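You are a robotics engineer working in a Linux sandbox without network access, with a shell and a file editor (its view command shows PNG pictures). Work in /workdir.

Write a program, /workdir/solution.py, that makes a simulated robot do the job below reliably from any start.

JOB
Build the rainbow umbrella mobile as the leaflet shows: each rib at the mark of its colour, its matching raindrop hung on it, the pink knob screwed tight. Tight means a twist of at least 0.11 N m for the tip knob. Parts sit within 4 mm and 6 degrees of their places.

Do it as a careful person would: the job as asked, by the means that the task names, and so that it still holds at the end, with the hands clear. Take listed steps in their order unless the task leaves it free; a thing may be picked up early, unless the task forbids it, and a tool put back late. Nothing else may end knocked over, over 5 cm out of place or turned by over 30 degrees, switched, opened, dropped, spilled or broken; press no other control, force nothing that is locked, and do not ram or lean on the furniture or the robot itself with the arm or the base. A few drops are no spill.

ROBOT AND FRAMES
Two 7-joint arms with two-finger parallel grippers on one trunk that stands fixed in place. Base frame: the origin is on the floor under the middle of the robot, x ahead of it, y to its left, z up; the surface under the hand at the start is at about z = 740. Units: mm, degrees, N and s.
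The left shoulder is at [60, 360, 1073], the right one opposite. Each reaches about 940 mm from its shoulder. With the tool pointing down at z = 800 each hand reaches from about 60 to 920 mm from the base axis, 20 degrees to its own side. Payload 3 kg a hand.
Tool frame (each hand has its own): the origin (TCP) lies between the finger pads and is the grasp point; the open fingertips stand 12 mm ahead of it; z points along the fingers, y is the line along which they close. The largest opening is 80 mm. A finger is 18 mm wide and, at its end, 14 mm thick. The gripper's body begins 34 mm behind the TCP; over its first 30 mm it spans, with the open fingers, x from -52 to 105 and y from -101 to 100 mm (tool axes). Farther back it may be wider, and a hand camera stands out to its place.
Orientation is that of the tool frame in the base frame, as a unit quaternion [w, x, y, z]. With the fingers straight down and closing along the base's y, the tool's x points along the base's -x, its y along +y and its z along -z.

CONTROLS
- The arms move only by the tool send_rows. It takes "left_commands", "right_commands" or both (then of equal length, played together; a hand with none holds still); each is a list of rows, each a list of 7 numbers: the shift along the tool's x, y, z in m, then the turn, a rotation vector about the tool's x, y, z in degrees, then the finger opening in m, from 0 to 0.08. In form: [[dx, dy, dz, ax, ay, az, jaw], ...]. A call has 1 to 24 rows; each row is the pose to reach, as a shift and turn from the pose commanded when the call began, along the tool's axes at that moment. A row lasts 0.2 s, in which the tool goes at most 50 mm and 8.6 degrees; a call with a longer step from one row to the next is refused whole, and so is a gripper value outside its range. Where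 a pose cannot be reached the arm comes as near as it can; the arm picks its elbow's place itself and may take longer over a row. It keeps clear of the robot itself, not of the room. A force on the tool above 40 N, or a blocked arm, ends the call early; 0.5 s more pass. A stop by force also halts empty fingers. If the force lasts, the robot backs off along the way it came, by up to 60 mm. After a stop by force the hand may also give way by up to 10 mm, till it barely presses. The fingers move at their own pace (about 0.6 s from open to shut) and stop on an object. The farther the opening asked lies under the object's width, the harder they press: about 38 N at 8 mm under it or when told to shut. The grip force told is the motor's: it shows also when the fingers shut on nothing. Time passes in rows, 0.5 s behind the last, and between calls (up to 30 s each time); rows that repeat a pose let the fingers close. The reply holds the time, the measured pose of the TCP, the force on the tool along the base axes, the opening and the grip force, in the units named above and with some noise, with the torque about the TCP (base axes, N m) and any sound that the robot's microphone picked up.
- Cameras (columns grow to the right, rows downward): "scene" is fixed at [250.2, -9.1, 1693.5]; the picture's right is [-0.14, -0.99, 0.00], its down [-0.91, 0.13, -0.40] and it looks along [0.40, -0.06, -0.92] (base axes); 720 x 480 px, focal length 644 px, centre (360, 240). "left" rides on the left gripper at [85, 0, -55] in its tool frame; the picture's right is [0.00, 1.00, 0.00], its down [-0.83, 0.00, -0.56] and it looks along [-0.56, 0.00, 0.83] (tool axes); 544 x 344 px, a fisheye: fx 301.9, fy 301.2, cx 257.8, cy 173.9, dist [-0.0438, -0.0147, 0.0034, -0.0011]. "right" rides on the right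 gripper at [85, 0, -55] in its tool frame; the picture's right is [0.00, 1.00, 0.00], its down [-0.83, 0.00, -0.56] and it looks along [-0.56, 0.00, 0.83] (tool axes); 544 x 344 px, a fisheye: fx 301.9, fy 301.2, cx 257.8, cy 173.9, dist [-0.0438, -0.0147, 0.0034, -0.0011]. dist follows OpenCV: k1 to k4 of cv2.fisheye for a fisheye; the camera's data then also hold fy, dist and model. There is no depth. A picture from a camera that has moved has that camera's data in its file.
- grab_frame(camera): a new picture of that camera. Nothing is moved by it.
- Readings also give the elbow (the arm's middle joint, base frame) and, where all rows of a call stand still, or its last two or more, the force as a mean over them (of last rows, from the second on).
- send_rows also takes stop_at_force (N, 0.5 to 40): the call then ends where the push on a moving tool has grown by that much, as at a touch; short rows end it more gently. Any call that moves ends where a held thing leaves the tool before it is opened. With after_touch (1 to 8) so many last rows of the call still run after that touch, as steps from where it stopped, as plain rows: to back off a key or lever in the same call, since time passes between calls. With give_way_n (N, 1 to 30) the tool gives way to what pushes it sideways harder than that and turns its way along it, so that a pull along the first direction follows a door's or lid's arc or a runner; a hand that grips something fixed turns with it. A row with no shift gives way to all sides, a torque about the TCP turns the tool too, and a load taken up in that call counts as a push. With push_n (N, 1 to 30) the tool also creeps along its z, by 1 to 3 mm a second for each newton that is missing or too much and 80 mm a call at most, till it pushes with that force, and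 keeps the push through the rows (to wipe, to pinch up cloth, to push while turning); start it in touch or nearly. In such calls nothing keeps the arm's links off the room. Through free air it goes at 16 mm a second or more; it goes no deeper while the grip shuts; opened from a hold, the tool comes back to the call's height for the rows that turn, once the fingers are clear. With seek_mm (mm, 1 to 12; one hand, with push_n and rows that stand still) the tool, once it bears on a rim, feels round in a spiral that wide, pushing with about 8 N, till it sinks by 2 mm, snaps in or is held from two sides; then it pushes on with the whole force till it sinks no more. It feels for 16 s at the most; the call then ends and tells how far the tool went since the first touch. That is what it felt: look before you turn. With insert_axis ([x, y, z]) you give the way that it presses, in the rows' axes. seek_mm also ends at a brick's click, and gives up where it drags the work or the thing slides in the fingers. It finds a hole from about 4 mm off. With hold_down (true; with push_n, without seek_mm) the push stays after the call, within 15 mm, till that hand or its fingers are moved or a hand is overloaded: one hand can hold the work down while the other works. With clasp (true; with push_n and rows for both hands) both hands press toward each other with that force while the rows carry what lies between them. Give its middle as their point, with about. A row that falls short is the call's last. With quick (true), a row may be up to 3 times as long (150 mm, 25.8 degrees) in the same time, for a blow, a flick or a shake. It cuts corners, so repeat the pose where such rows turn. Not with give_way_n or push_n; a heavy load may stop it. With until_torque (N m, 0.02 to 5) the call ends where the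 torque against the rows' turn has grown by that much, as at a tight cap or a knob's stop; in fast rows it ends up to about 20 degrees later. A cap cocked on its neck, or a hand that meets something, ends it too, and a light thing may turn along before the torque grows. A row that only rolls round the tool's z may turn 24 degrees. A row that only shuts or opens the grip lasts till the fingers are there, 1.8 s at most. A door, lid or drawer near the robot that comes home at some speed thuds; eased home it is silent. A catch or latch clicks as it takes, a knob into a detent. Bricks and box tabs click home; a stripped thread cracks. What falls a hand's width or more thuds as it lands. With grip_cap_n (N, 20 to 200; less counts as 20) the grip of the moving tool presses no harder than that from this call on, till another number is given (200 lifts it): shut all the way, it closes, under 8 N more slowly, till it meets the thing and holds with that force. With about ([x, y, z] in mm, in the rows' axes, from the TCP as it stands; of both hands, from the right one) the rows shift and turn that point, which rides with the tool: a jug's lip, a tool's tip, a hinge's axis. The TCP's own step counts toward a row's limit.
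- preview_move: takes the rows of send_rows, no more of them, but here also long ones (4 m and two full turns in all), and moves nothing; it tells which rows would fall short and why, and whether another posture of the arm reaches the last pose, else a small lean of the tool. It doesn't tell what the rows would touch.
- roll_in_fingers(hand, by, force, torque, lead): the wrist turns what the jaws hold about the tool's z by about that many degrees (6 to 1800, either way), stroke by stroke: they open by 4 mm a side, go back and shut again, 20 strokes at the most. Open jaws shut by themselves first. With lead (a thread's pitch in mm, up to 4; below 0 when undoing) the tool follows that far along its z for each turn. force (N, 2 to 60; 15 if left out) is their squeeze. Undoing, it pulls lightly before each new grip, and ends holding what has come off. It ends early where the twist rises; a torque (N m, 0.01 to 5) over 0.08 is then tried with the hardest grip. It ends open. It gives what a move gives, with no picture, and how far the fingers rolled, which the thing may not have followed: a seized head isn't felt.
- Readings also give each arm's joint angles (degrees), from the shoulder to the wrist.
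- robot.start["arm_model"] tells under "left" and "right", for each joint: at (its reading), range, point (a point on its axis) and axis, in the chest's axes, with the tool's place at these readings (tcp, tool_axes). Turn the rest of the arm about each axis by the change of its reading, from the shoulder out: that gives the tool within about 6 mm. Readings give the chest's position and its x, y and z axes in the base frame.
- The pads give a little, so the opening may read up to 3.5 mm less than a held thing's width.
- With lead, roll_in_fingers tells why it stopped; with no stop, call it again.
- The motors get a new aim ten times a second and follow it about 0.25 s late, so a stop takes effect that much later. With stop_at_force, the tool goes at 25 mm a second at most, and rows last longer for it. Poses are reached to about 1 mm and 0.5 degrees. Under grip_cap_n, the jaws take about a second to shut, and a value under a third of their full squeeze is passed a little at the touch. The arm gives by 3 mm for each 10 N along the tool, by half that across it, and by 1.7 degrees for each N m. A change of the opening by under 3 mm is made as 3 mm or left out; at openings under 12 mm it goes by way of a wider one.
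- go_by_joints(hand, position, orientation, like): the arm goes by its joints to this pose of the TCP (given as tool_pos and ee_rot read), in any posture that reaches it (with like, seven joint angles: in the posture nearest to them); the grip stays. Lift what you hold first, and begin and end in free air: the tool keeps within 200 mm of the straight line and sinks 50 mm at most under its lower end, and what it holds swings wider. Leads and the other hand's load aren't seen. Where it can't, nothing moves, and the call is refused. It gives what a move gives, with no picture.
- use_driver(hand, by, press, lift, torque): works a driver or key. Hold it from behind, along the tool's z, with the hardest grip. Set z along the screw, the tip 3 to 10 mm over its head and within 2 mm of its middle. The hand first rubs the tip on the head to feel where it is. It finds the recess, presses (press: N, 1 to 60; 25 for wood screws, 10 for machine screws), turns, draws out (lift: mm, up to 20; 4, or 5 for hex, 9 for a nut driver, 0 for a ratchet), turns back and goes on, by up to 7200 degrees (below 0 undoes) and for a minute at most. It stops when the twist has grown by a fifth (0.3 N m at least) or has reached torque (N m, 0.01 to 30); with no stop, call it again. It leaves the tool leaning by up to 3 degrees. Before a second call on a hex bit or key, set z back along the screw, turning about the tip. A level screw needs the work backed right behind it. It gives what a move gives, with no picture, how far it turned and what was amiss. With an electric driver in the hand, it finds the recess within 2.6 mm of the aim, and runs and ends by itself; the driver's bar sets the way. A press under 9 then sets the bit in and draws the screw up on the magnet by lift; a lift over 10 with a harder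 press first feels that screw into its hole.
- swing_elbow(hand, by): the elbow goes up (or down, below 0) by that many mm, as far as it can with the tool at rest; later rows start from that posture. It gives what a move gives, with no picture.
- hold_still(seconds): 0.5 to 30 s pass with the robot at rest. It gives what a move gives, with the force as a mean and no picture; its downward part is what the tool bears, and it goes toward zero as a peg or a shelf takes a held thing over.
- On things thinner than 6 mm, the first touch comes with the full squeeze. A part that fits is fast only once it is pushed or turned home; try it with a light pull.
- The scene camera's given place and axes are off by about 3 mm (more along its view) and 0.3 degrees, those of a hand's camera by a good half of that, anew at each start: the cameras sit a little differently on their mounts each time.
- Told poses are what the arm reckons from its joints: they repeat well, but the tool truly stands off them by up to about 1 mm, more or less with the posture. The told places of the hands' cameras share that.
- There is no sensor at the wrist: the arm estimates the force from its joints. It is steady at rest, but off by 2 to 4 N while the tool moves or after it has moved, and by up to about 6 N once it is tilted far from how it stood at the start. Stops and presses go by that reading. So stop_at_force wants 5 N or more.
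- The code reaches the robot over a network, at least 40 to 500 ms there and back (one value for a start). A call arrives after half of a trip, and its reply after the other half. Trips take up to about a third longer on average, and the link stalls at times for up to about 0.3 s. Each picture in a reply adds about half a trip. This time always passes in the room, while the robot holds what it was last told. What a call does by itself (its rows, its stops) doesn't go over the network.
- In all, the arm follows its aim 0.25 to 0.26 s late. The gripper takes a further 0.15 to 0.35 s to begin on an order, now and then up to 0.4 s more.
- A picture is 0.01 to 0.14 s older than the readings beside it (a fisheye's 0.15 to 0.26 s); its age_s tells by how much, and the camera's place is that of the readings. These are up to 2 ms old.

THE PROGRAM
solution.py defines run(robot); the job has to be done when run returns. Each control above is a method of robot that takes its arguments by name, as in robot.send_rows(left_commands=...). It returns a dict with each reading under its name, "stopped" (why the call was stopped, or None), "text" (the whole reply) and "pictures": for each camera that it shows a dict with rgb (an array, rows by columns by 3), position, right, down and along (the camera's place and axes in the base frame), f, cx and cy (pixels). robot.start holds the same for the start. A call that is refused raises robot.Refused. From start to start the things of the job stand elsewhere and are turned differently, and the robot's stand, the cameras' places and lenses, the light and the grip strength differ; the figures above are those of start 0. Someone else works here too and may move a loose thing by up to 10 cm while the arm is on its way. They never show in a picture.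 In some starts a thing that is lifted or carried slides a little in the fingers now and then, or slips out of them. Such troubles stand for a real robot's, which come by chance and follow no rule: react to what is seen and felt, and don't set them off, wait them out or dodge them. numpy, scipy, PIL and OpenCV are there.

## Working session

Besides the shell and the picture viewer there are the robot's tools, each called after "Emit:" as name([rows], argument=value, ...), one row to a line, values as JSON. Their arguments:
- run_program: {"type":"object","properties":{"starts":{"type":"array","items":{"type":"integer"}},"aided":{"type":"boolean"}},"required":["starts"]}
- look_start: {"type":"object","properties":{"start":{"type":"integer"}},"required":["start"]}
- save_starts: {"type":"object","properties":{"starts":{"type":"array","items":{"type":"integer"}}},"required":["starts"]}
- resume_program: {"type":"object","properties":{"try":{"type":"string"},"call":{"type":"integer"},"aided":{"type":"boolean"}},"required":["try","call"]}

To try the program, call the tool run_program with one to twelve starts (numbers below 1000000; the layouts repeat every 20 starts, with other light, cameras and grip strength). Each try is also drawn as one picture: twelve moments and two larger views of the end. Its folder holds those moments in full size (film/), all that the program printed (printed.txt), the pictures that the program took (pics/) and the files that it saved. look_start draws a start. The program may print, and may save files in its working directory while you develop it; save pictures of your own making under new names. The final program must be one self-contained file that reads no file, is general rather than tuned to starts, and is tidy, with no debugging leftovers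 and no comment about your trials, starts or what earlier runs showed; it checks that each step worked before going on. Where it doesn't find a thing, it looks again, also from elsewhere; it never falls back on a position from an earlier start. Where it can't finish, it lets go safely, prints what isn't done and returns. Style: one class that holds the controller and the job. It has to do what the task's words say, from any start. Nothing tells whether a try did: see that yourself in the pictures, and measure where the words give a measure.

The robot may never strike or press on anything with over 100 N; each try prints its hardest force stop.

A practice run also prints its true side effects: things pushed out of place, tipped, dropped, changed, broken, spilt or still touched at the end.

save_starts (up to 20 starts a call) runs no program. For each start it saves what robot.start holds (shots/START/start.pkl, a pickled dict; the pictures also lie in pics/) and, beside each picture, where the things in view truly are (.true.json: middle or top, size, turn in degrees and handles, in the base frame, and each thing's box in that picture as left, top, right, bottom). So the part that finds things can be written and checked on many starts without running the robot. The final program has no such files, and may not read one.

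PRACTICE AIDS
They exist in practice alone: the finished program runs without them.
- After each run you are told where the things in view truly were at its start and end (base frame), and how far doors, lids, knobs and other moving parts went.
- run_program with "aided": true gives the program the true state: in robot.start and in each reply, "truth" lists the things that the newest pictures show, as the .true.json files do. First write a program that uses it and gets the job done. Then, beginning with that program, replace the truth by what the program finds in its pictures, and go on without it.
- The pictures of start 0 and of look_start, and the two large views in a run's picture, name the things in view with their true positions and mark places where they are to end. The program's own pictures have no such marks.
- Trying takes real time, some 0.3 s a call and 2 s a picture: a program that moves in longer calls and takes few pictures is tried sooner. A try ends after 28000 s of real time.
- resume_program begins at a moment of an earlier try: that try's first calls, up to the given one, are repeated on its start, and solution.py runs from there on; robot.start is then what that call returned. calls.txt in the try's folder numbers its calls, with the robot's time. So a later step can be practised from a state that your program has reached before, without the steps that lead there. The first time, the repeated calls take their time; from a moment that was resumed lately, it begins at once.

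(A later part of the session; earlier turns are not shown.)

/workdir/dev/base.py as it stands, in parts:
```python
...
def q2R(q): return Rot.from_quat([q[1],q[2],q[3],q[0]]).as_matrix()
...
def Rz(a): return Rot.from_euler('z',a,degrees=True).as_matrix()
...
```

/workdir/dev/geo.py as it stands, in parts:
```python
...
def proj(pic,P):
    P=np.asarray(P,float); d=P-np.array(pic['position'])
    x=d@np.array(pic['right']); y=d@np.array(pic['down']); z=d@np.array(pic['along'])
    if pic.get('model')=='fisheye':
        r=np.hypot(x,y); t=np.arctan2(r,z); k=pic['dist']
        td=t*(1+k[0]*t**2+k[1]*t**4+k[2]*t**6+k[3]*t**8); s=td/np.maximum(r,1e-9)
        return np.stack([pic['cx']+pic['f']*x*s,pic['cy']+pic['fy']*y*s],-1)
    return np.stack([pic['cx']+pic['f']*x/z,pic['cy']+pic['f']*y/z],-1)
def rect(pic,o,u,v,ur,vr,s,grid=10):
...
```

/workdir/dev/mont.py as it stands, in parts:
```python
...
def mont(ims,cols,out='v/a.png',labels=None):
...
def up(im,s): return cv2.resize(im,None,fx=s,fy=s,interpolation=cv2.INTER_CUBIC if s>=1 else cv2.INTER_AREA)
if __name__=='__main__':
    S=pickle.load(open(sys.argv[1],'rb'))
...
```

```bash
cd /workdir; ls runs/004_start0; python3 - <<'EOF'
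import sys; sys.path.insert(0,'dev')
from geo import *; from mont import *; from base import *
ims=[]
for s in range(20):
    d=pickle.load(open(f'shots/{s}/start.pkl','rb'))
    h='left' if s%2 else 'right'
    ims.append(up(d['pictures'][h]['rgb'][::-1,::-1].copy(),0.7))
    if s<6:
      for h in ('left','right'):
        pc=d['pictures'][h]; R=q2R(d[h+'_ee_rot']); p=np.array(d[h+'_tool_pos'])
        print(s,h,(R.T@(np.array(pc['position'])-p)).round(1),(R.T@np.array(pc['along'])).round(3),(R.T@np.array(pc['right'])).round(3),pc['f'],pc['fy'],pc['cx'],pc['cy'],pc['dist'],pc['rgb'].shape)
mont(ims,4,labels=list(range(20)))
EOF
```

```text
calls.txt
film
film.png
log.txt
pics
printed.txt
shots.pkl
solution.py
0 left [ 84.9   0.  -54.8] [-0.562  0.     0.827] [-0.  1. -0.] 301.9 301.2 257.8 173.9 [-0.0438 -0.0147  0.0034 -0.0011] (344, 544, 3)
0 right [ 84.   -0.2 -54.5] [-0.563 -0.001  0.827] [-0.001  1.    -0.   ] 301.9 301.2 257.8 173.9 [-0.0438 -0.0147  0.0034 -0.0011] (344, 544, 3)
1 left [ 85.1   0.  -54.4] [-0.563 -0.     0.827] [0.    1.    0.001] 301.9 301.2 257.8 173.9 [-0.0438 -0.0147  0.0034 -0.0011] (344, 544, 3)
1 right [ 85.9  -0.2 -54.7] [-0.563 -0.     0.826] [0.    1.    0.001] 301.9 301.2 257.8 173.9 [-0.0438 -0.0147  0.0034 -0.0011] (344, 544, 3)
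2 left [ 84.8   0.3 -54.7] [-0.562 -0.002  0.827] [-0.001  1.     0.002] 301.9 301.2 257.8 173.9 [-0.0438 -0.0147  0.0034 -0.0011] (344, 544, 3)
2 right [ 85.3  -0.5 -54.7] [-0.562 -0.002  0.827] [-0.001  1.     0.002] 301.9 301.2 257.8 173.9 [-0.0438 -0.0147  0.0034 -0.0011] (344, 544, 3)
3 left [ 85.    0.3 -54.9] [-0.562 -0.001  0.827] [-0.002  1.    -0.   ] 301.9 301.2 257.8 173.9 [-0.0438 -0.0147  0.0034 -0.0011] (344, 544, 3)
3 right [ 84.9  -0.6 -54.6] [-0.562 -0.001  0.827] [-0.002  1.    -0.   ] 301.9 301.2 257.8 173.9 [-0.0438 -0.0147  0.0034 -0.0011] (344, 544, 3)
4 left [ 84.9  -0.2 -54.6] [-0.562  0.     0.827] [-0.     1.    -0.001] 301.9 301.2 257.8 173.9 [-0.0438 -0.0147  0.0034 -0.0011] (344, 544, 3)
4 right [ 85.2   1.  -54.6] [-0.564  0.001  0.826] [ 0.  1. -0.] 301.9 301.2 257.8 173.9 [-0.0438 -0.0147  0.0034 -0.0011] (344, 544, 3)
5 left [ 85.    0.  -54.4] [-0.563  0.     0.826] [-0.001  1.    -0.001] 301.9 301.2 257.8 173.9 [-0.0438 -0.0147  0.0034 -0.0011] (344, 544, 3)
5 right [ 84.2  -0.  -54.7] [-0.562 -0.001  0.827] [-0.002  1.    -0.001] 301.9 301.2 257.8 173.9 [-0.0438 -0.0147  0.0034 -0.0011] (344, 544, 3)
```

View /workdir/v/a.png

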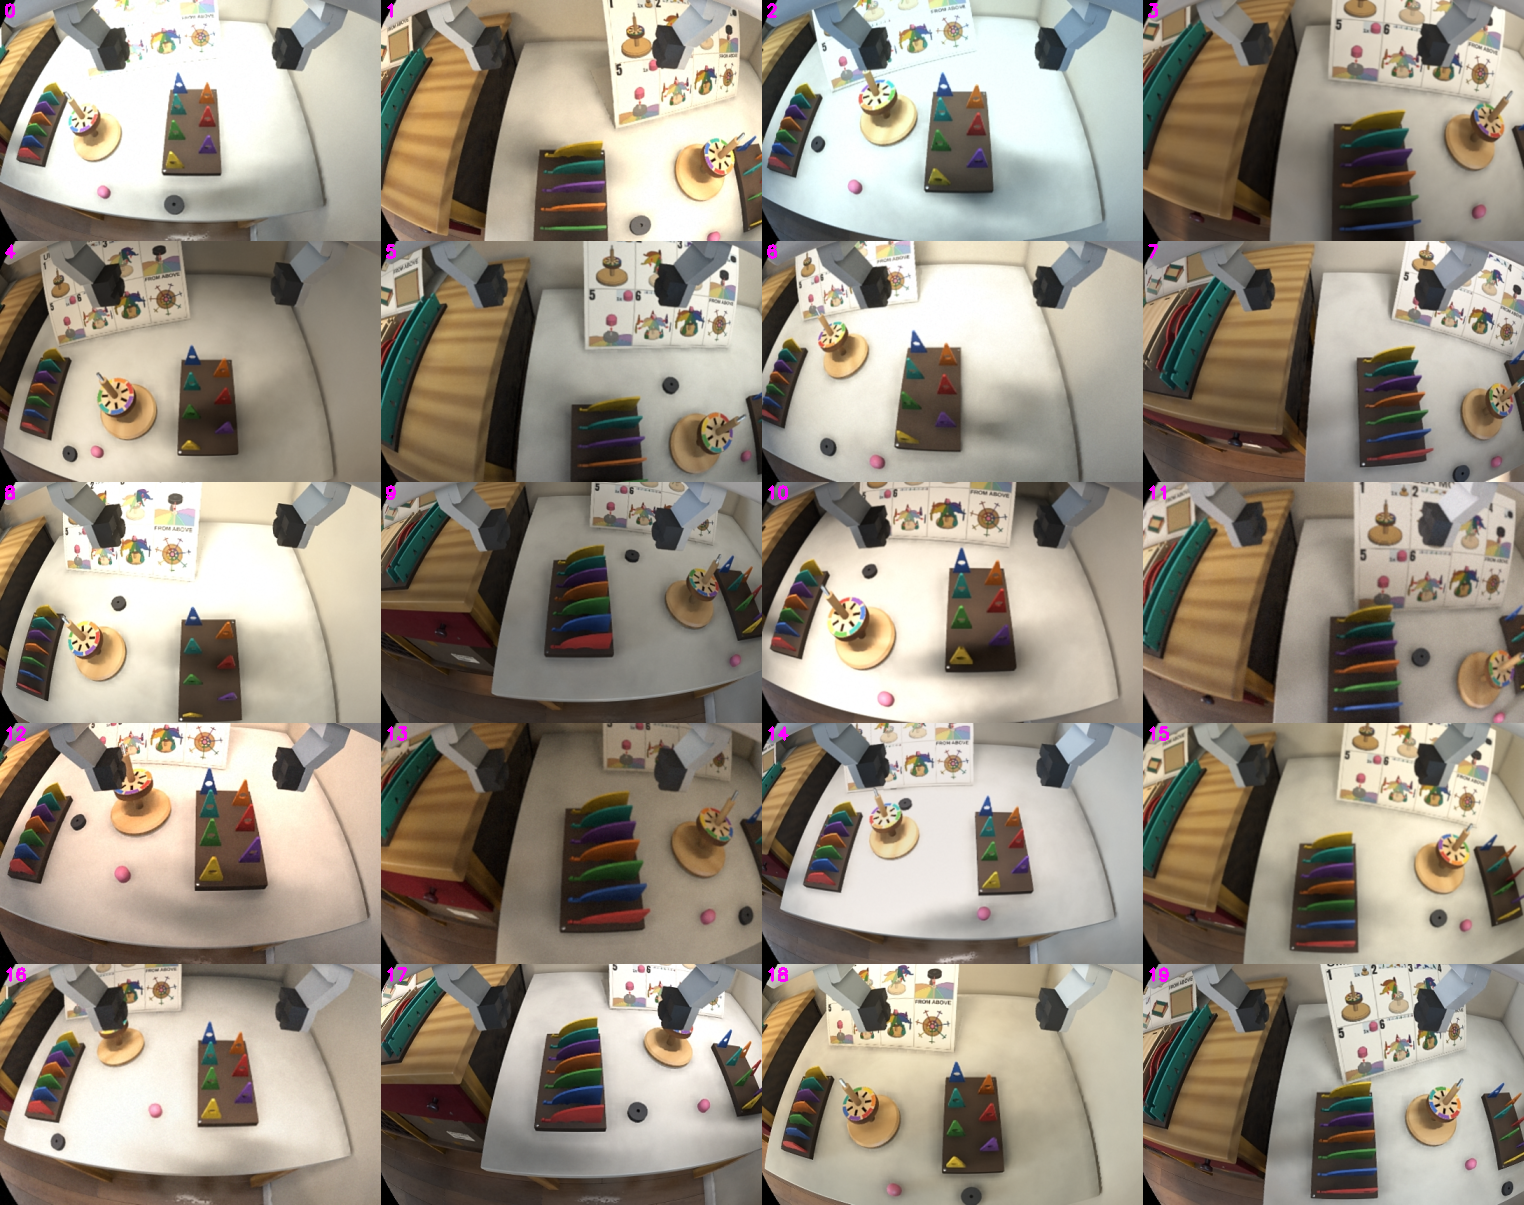

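```bash
cd /workdir; cat > dev/cal1.py <<'EOF'
import sys; sys.path.insert(0,'dev')
from geo import *; from mont import *; from base import *
from scipy.optimize import least_squares
def mkview(s):
    h=s['cam']; A=np.array([s['right'],s['down'],s['along']],float)
    u,_,vt=np.linalg.svd(A); A=u@vt
    return dict(img=s['rgb'].astype(np.float32),pos=np.array(s['position'],float),A=A,pic=s,hand=h,p=np.array(s['read'][h+'_tool_pos']),R=q2R(s['read'][h+'_ee_rot']))
def pj(v,P,d):
    pos=v['pos']+v['R']@d[:3]; A=v['A']@(v['R']@Rot.from_rotvec(d[3:6],degrees=True).as_matrix()@v['R'].T).T
    return proj({**v['pic'],'position':pos,'right':A[0],'down':A[1],'along':A[2]},P)-0.5
def edges(v,uv,n,reach,sign=0):
    s=np.arange(-reach-1,reach+1.01,0.25); t=np.stack([-n[:,1],n[:,0]],1)
    prof=0
    for k in (-1,0,1):
        xy=(uv[:,None]+s[None,:,None]*n[:,None]+k*t[:,None]).astype(np.float32)
        prof=prof+cv2.remap(v['img'],xy[...,0],xy[...,1],cv2.INTER_CUBIC)/3
    g=prof[:,6:]-prof[:,:-6]; s=s[3:-3]
    m=np.linalg.norm(g,axis=2)
    m=np.where(np.asarray(sign).reshape(-1,1)*g.sum(2)<0,0,m)
    i=np.clip(m.argmax(1),1,len(s)-2); k=np.arange(len(i)); a,b,c=m[k,i-1],m[k,i],m[k,i+1]
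    ok=(b>=a)&(b>=c)&(b>20)&(uv[:,0]>5)&(uv[:,0]<538)&(uv[:,1]>5)&(uv[:,1]<338)
    return s[i]+0.25*0.5*(a-c)/np.minimum(a-2*b+c,-1e-6),ok
def hub(m):
    r0,r1,w,m0,m1,ha=m; P=[];N=[];S=[]
    for k in range(7):
        Q=Rz(k*360/7); p=[];n=[];s=[]
        for f in np.linspace(0.15,0.85,6):
            for sg in (-1,1): p.append([r0+(r1-r0)*f,sg*w,0]); n.append([0,sg,0]); s.append(1)
        for f in (-0.4,0,0.4):
            p+=[[r0,f*w,0],[r1,f*w,0]]; n+=[[-1,0,0],[1,0,0]]; s+=[1,0]
        for f in (-0.9,-0.7,-0.5,0.5,0.7,0.9):
            a=np.radians(f*ha); e=np.array([np.cos(a),np.sin(a),0]); p.append(m0*e); n.append(-e); s.append(0)
        for f in (0.3,0.5,0.7):
            for sg in (-1,1):
                a=np.radians(sg*ha); e=np.array([np.cos(a),np.sin(a),0]); p.append((m0+(m1-m0)*f)*e); n.append(sg*np.array([-e[1],e[0],0])); s.append(0)
        P+=list(np.array(p)@Q.T); N+=list(np.array(n)@Q.T); S+=s
    return np.array(P),np.array(N),np.array(S)
def solve(run,x0):
    S=pickle.load(open(run+'/shots.pkl','rb')); V=[mkview(s) for s in S if s['tag']=='hub']
    for h in ('left','right'):
        print(h,'told mount',np.array([v['R'].T@(v['pos']-v['p']) for v in V if v['hand']==h]).mean(0).round(2),np.array([v['R'].T@(v['pos']-v['p']) for v in V if v['hand']==h]).std(0).round(2))
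    x=np.r_[x0,np.zeros(12),0,0,0,0,13.4,26.8,2.8,29,37,21,np.zeros(3*len(V))]
    def pts(x,v,i):
        P,N,Sg=hub(x[20:26]); r=v['hand']=='right'
        Q=Rz(x[3]+r*x[19]); o=x[:3]+r*x[16:19]+x[26+3*i:29+3*i]
        d=x[4+6*r:10+6*r]
        return pj(v,P@Q.T+o,d),pj(v,(P+0.1*np.cross([0,0,1],N))@Q.T+o,d),pj(v,(P+0.1*N)@Q.T+o,d),Sg
    for reach in (8,6,4,3,2,1.5,1.5):
        obs=[]
        for i,v in enumerate(V):
            uv,ut,un,Sg=pts(x,v,i); t=ut-uv; n=np.stack([t[:,1],-t[:,0]],1); n/=np.linalg.norm(n,axis=1)[:,None]; n*=np.sign(((un-uv)*n).sum(1))[:,None]
            d,ok=edges(v,uv,n,reach,Sg)
            if reach>3: ok&=Sg>0
            obs.append((uv+d[:,None]*n,n,ok))
        def res(y):
            r=[((pts(y,v,i)[0]-o[0])*o[1]).sum(1)[o[2]]/0.5 for i,(v,o) in enumerate(zip(V,obs))]
            return np.concatenate(r)
        def f(y):
            r=res(y); c=max(1,reach/2); r=np.sign(r)*c*np.sqrt(np.log1p((r/c)**2))
            return np.r_[r,y[4:7]/2,y[7:10]/0.2,y[10:13]/2,y[13:16]/0.2,y[16:19]/1,y[19]/0.2,(y[20:26]-x[20:26])/(0.01 if reach>3 else 1)*[1,1,1,1,100,1],(y[21]+y[20]-40)/0.01,y[26:]/0.15]
        x=least_squares(f,x,max_nfev=6).x
    r=res(x)*0.5
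    print(run,'pose',x[:4].round(2),'right-left',x[16:20].round(2),'\n  L',x[4:10].round(2),'R',x[10:16].round(2),'\n  dims',x[20:26].round(2),'mad',np.median(abs(r)).round(3),len(r),'per view',np.abs(x[26:]).max().round(2),x[26:].std().round(2))
    return x,V
if __name__=='__main__':
  out={}
  for run in ('runs/004_start0','runs/004_start20','runs/004_start40'):
    x,V=solve(run,[576,-27,828,145-360/7*2-38.5+0]); out[run]=x
  pickle.dump(out,open('v/cal.pkl','wb'))
EOF
time python3 dev/cal1.py
```

```text
left told mount [ 85.21  -0.12 -54.71] [0.31 0.23 0.29]
right told mount [ 8.481e+01  2.000e-02 -5.468e+01] [0.58 0.78 0.28]
runs/004_start0 pose [575.83 -27.06 827.62   3.69] right-left [ 1.19 -0.23  0.7   0.06] 
  L [-3.36  1.56  5.13  0.04 -0.07 -0.09] R [-3.64  0.13  4.47 -0.21 -0.37  0.05] 
  dims [13.61 26.39  2.66 27.65 37.   21.77] mad 0.132 3004 per view 0.65 0.2
left told mount [ 8.509e+01 -3.000e-02 -5.451e+01] [0.14 0.24 0.12]
right told mount [ 85.15  -0.21 -54.59] [0.7  0.7  0.33]
runs/004_start20 pose [577.1  -26.5  829.34   3.61] right-left [-1.19 -1.44 -0.02  0.01] 
  L [-3.96  1.29  6.74  0.07 -0.09  0.42] R [-4.2   1.11  5.66  0.07 -0.27 -0.02] 
  dims [13.65 26.35  2.63 27.69 37.   21.76] mad 0.158 3001 per view 0.72 0.3
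left told mount [ 8.522e+01 -6.000e-02 -5.469e+01] [0.21 0.26 0.2 ]
right told mount [ 8.491e+01  7.000e-02 -5.470e+01] [0.74 0.48 0.32]
runs/004_start40 pose [576.05 -27.21 828.46   3.48] right-left [ 0.59  0.83  0.18 -0.02] 
  L [-4.55  1.32  6.23  0.07 -0.02 -0.05] R [-4.84  1.75  8.89 -0.07 -0.07  0.06] 
  dims [13.72 26.29  2.56 27.73 37.   21.72] mad 0.224 2959 per view 0.91 0.33
real	3m2.777s
user	3m3.619s
sys	0m0.736s
```

```bash
cd /workdir; cat > dev/cal2.py <<'EOF'
import sys; sys.path.insert(0,'dev')
from cal1 import *
def solve(run,x0,pv=0.2):
    S=pickle.load(open(run+'/shots.pkl','rb')); V=[mkview(s) for s in S if s['tag']=='hub']
    x=np.r_[x0,np.zeros(12),0,0,0,0,14.2,27.4,2.8,29,38,21.7,np.zeros(3*len(V))]; xi=x.copy()
    sig=np.r_[[10]*4,[2]*3,[.2]*3,[2]*3,[.2]*3,1,1,1,.1,[2]*4,0.01,2,[pv]*(3*len(V))]
    for reach in (8,6,4,3,2,1.5,1.5,1.5):
        Js=[];rs=[]
        P,N,Sg=hub(x[20:26]); dP=[(hub(x[20:26]+0.01*e)[0]-P)/0.01 for e in np.eye(6)]
        for i,v in enumerate(V):
            r=int(v['hand']=='right'); Q=Rz(x[3]+r*x[19]); o=x[:3]+r*x[16:19]+x[26+3*i:29+3*i]; d=x[4+6*r:10+6*r]
            W=P@Q.T+o; uv=pj(v,W,d); G=np.stack([(pj(v,W+0.1*e,d)-uv)/0.1 for e in np.eye(3)],2)
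            t=np.einsum('nij,nj->ni',G,np.cross([0,0,1],N)@Q.T); n=np.stack([t[:,1],-t[:,0]],1); n/=np.linalg.norm(n,axis=1)[:,None]
            n*=np.sign((np.einsum('nij,nj->ni',G,N@Q.T)*n).sum(1))[:,None]
            dd,ok=edges(v,uv,n,reach,Sg)
            if reach>3: ok&=Sg>0
            g=np.einsum('ni,nij->nj',n,G); J=np.zeros((len(g),len(x)))
            J[:,:3]=g; J[:,3]=np.radians(np.cross(W-o,g)[:,2]); J[:,26+3*i:29+3*i]=g
            if r: J[:,16:20]=J[:,:4]
            J[:,4+6*r:7+6*r]=-g@v['R']; J[:,7+6*r:10+6*r]=-np.radians(np.cross(W-v['pos'],g)@v['R'])
            if reach<4:
                for k in range(6): J[:,20+k]=(g*(dP[k]@Q.T)).sum(1)
            Js.append(J[ok]); rs.append(dd[ok])
        J=np.vstack(Js); r=np.concatenate(rs); dx=np.zeros(len(x))
        for it in range(8):
            e=r-J@dx; w=1/(1+(e/(max(0.3,reach/5)))**2)/0.6**2
            H=J.T@(J*w[:,None])+np.diag(1/sig**2)
            dx=np.linalg.solve(H,J.T@(w*r)+(xi-x)/sig**2)
        x=x+dx
    sd=np.sqrt(np.diag(np.linalg.inv(H)))
    print(run,'pose',x[:4].round(2),'right-left',x[16:20].round(2),'\n  L',x[4:10].round(2),'R',x[10:16].round(2),'sd',sd[4:10].round(2),'\n  dims',x[20:26].round(2),sd[20:26].round(2),'mad',np.median(abs(e)).round(3),len(r),'per view',np.abs(x[26:]).max().round(2),x[26:].std().round(2))
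    return x,V
if __name__=='__main__':
  out={}
  for run in ('runs/004_start0','runs/004_start20','runs/004_start40'):
    x,V=solve(run,[576,-27,828,3.6]); out[run]=x
  pickle.dump(out,open('v/cal.pkl','wb'))
EOF
time python3 dev/cal2.py
```

```text
runs/004_start0 pose [575.88 -27.08 827.23   3.72] right-left [ 1.18 -0.19  0.66  0.02] 
  L [-0.18  1.49  0.15  0.03 -0.06 -0.12] R [-0.62  0.24 -0.61 -0.18 -0.3   0.06] sd [0.71 0.4  1.07 0.1  0.09 0.12] 
  dims [14.05 27.24  2.74 28.53 38.   21.78] [0.09 0.17 0.02 0.18 0.01 0.04] mad 0.131 3002 per view 0.65 0.2
runs/004_start20 pose [577.2  -26.51 828.93   3.7 ] right-left [-1.21 -1.42 -0.07 -0.02] 
  L [ 0.13  1.09  0.28  0.05 -0.07  0.33] R [-0.19  0.97 -0.77  0.05 -0.24 -0.09] sd [0.71 0.4  1.08 0.1  0.09 0.12] 
  dims [14.24 27.46  2.74 28.82 38.   21.75] [0.1  0.18 0.02 0.18 0.01 0.04] mad 0.152 3006 per view 0.64 0.29
runs/004_start40 pose [576.08 -27.23 828.03   3.47] right-left [ 0.62  0.86  0.23 -0.  ] 
  L [-1.15  1.24  0.64  0.03  0.03 -0.05] R [-1.35  1.77  3.39 -0.07 -0.05  0.05] sd [0.73 0.45 1.1  0.11 0.11 0.13] 
  dims [14.2  27.26  2.67 28.71 38.   21.74] [0.1  0.18 0.02 0.19 0.01 0.04] mad 0.222 2956 per view 0.95 0.33
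real	0m3.252s
user	0m3.135s
sys	0m0.259s
```

```bash
cd /workdir; cat > dev/f1.py <<'EOF'
import sys; sys.path.insert(0,'dev')
from cal1 import *
cal=pickle.load(open('v/cal.pkl','rb'))
def toolpic(s,d):
    A=np.array([[0,1,0],[-0.8266,0,-0.5628],[-0.5628,0,0.8266]])@Rot.from_rotvec(d[3:6],degrees=True).as_matrix().T
    return {**s,'position':np.array([85,0,-54.65])+d[:3],'right':A[0],'down':A[1],'along':A[2]}
S=pickle.load(open('runs/004_start0/shots.pkl','rb')); x=cal['runs/004_start0']
S3=pickle.load(open('runs/003_start0/shots.pkl','rb'))
ims=[]
for s,d in ((S[5],x[4:10]),(S[16],x[10:16])):
    t=toolpic(s,d)
    ims+=[rect(t,[9,0,0],[0,1,0],[0,0,-1],(-62,-32),(-18,22),12,5),rect(t,[9,0,0],[0,1,0],[0,0,-1],(32,62),(-18,22),12,5)]
t=toolpic(S3[9],x[10:16]); a=rect(t,[9,0,0],[0,1,0],[0,0,-1],(-30,30),(-18,22),12,5)
t=toolpic(S3[3],x[4:10]); b=rect(t,[9,0,0],[0,1,0],[0,0,-1],(-30,30),(-18,22),12,5)
cv2.imwrite('v/a.png',np.vstack([np.hstack(ims),np.hstack([a,b])])[:,:,::-1])
EOF
python3 dev/f1.py
```

```text
(no output)
```

View /workdir/v/a.png

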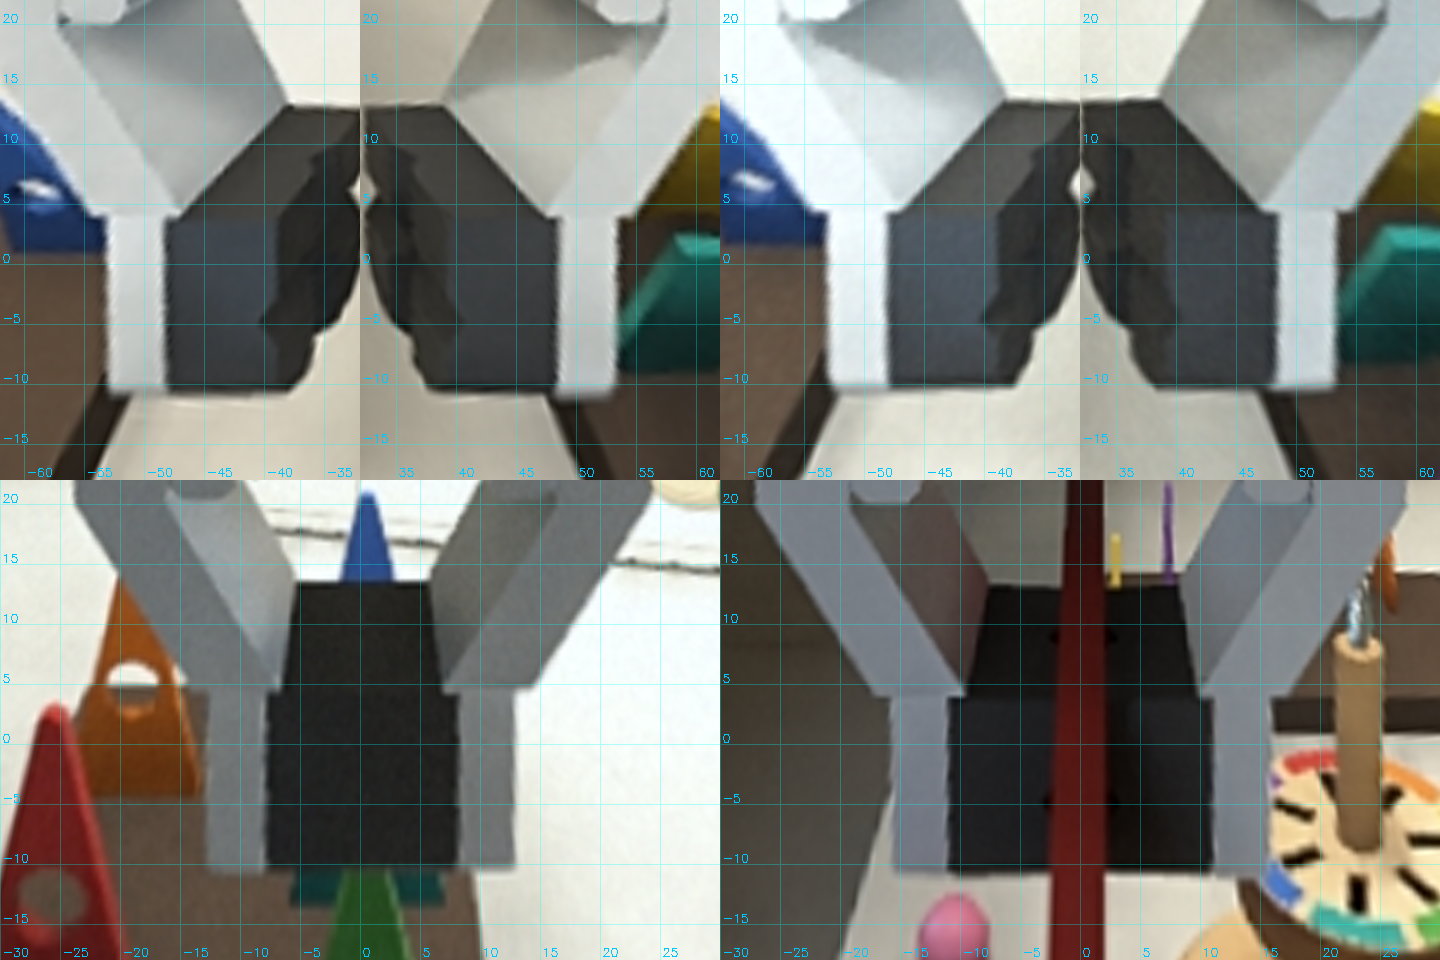

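```bash
cd /workdir; cat > dev/o1.py <<'EOF'
import sys,json; sys.path.insert(0,'dev')
from cal1 import *
cal=pickle.load(open('v/cal.pkl','rb')); x=cal['runs/004_start0']
def fixpic(s):
    v=mkview(s); d=x[4:10] if s['cam']=='left' else x[10:16]
    pos=v['pos']+v['R']@d[:3]-(x[16:19] if s['cam']=='right' else 0); A=v['A']@(v['R']@Rot.from_rotvec(d[3:6],degrees=True).as_matrix()@v['R'].T).T
    return {**s,'position':pos,'right':A[0],'down':A[1],'along':A[2]}
S=pickle.load(open('runs/003_start0/shots.pkl','rb')); S2=pickle.load(open('runs/002_start0/shots.pkl','rb'))
def tool(s,h): return np.array(s['read'][h+'_tool_pos']),q2R(s['read'][h+'_ee_rot'])
p,R=tool(S[5],'left'); o=p-2*R[:,1]-24.6*R[:,0]+43.3*R[:,2]
a=rect(fixpic(S[5]),o,R[:,0],-R[:,2],(-15,97),(-18,20),13,5)
b=rect(fixpic(S2[10]),[493,142.5,758],[0,1,0],[0,0,1],(-15,97),(-3,60),13,5)
cv2.imwrite('v/a.png',np.vstack([b,a])[:,:,::-1])
# colour statistics
ribs=dict(zip(range(7),'red blue green orange purple teal yellow'.split())); drops=dict(zip(range(7),'yellow purple green red teal orange blue'.split()))
import collections; st=collections.defaultdict(list)
for s in range(20):
    d=pickle.load(open(f'shots/{s}/start.pkl','rb')); th={}
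    for c in ['scene','left','right']:
        for t in json.load(open(f'shots/{s}/pics/000_{c}.true.json'))['things']: th[(t['name'],tuple(t['centre']))]=t
    for h in ('left','right'):
        pc=d['pictures'][h]; im=cv2.GaussianBlur(pc['rgb'].astype(np.float32),(0,0),0.7)
        f=im.reshape(-1,3); mx=f.max(1); mn=f.min(1); m=(mx<250)&(mn>np.percentile(mn[mx<250],60))&(mn>0.65*mx)
        wb=np.median(f[m]/f[m].mean(1,keepdims=True),0)
        if h=='left': st['wb'].append(wb)
        def smp(P,name):
            u,v=proj(pc,P)
            if 3<u<540 and 3<v<270:
                c=im[int(v),int(u)]/wb; hsv=cv2.cvtColor(c[None,None].astype(np.float32),cv2.COLOR_RGB2HSV)[0,0]; st[name].append(hsv)
        for name,names,off in (('umbrella rib',ribs,[0,-30,28]),('raindrop pendant',drops,[0,0,22])):
            if (h=='left')!=(name[0]=='u'): continue
            for i,k in enumerate(sorted(k for k in th if k[0]==name)): smp(np.array(k[1])+off,name[0]+' '+names[i])
        k=[k for k in th if k[0]=='mobile stand'][0]; yaw=th[k]['yaw']
        for i,n in enumerate('red orange yellow green teal blue purple'.split()):
            smp(np.array([*k[1][:2],828])+Rz(yaw-145+3.7+(i-2)*360/7)@[33,0,0],'m '+n)
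        smp(np.array([k[1][0]-52,k[1][1],752]),'wood')
        k=[k for k in th if k[0]=='crown ring'][0]; smp(np.array(k[1])+[-10,0,6],'ring')
np.set_printoptions(suppress=True,linewidth=200)
for k in sorted(st):
    A=np.array(st[k])
    if 'red' in k: A[:,0]=(A[:,0]+180)%360-180
    print(k,len(A),*[np.percentile(A[:,j],[10,50,90]).round(2 if j==1 or k=='wb' else 0) for j in range(3)])
EOF
python3 dev/o1.py
```

```text
m blue 39 [217. 222. 227.] [0.15 0.55 0.62] [136. 188. 240.]
m green 38 [ 46. 106. 113.] [0.29 0.42 0.5 ] [116. 165. 211.]
m orange 39 [25. 30. 41.] [0.32 0.59 0.7 ] [144. 208. 239.]
m purple 39 [269. 272. 280.] [0.24 0.45 0.51] [126. 179. 232.]
m red 40 [2. 4. 9.] [0.3  0.58 0.65] [137. 193. 229.]
m teal 40 [ 35. 177. 180.] [0.15 0.43 0.59] [109. 160. 213.]
m yellow 38 [46. 51. 69.] [0.28 0.49 0.71] [165. 224. 251.]
r blue 19 [220. 222. 223.] [0.58 0.66 0.72] [119. 144. 166.]
r green 20 [113. 116. 120.] [0.47 0.52 0.54] [ 84.  93. 117.]
r orange 19 [25. 25. 26.] [0.76 0.8  0.83] [130. 153. 193.]
r purple 20 [263. 267. 269.] [0.52 0.55 0.58] [ 87. 115. 137.]
r red 20 [1. 2. 3.] [0.68 0.71 0.74] [ 94. 113. 149.]
r teal 20 [177. 179. 180.] [0.63 0.68 0.71] [ 86. 101. 124.]
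r yellow 20 [46. 47. 50.] [0.63 0.71 0.77] [121. 145. 177.]
ring 35 [219. 228. 257.] [0.05 0.08 0.15] [53. 77. 99.]
u blue 16 [221. 222. 223.] [0.55 0.65 0.69] [100. 129. 197.]
u green 18 [118. 121. 124.] [0.37 0.45 0.52] [ 72. 107. 159.]
u orange 20 [23. 24. 26.] [0.63 0.69 0.78] [103. 157. 211.]
u purple 20 [265. 267. 269.] [0.49 0.52 0.56] [ 84. 122. 159.]
u red 14 [-3. -1.  0.] [0.49 0.56 0.64] [111. 137. 202.]
u teal 20 [178. 180. 182.] [0.59 0.66 0.73] [ 69.  99. 139.]
u yellow 20 [47. 48. 48.] [0.64 0.75 0.8 ] [111. 139. 195.]
wb 20 [1.01 1.05 1.11] [1.   1.01 1.02] [0.89 0.94 0.97]
wood 40 [32. 34. 47.] [0.25 0.36 0.4 ] [157. 215. 241.]
```

View /workdir/v/a.png

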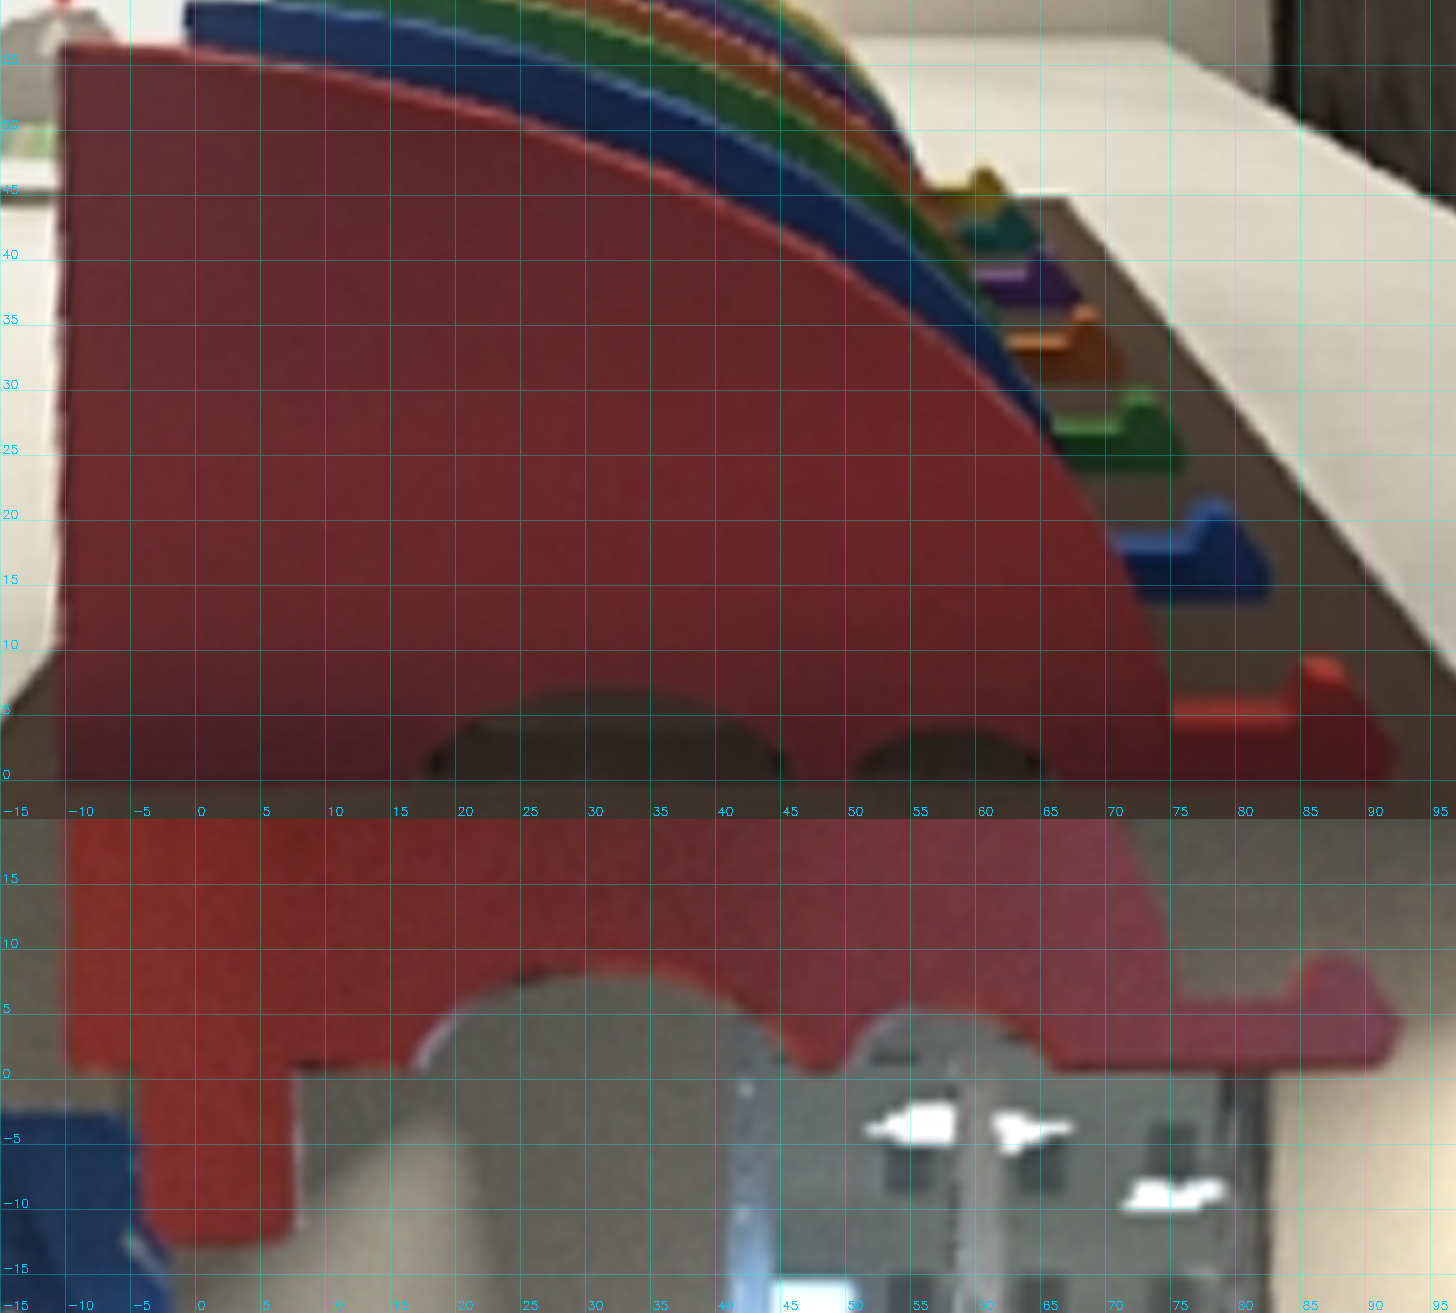

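```bash
cd /workdir; cat > dev/o2.py <<'EOF'
exec(open('dev/o1.py').read().split("p,R=tool(S[5]")[0])
S4=pickle.load(open('runs/004_start0/shots.pkl','rb'))
a=rect(fixpic(S2[8]),[600,183,758],[0,-1,0],[1,0,0],(-75,75),(-140,140),2.5,10)
b=rect(fixpic(S2[13]),[600,-255,758],[0,-1,0],[1,0,0],(-75,75),(-140,140),2.5,10)
c=rect(fixpic(S2[11]),[502,-223,788],[0,-1,0],[0,0,1],(-25,25),(-32,45.78),9,5)
p,R=tool(S[19],'right'); d=rect(fixpic(S[19]),p,R[:,1],-R[:,2],(-20,20),(-25,15),10,5)
e=rect(fixpic(S4[6]),[576,-27,0],[0,-1,0],[0,0,1],(-20,20),(872,912),10,5)
f=rect(fixpic(S4[6]),[576,-27,0],[0,-1,0],[0,0,1],(-70,30),(730,830),4,10)
A=np.hstack([a[:700],b[:700],c[:700]]); B=np.hstack([d,e,f])
cv2.imwrite('v/a.png',np.vstack([A,B])[:,:,::-1])
EOF
python3 dev/o2.py
```

```text
(no output)
```

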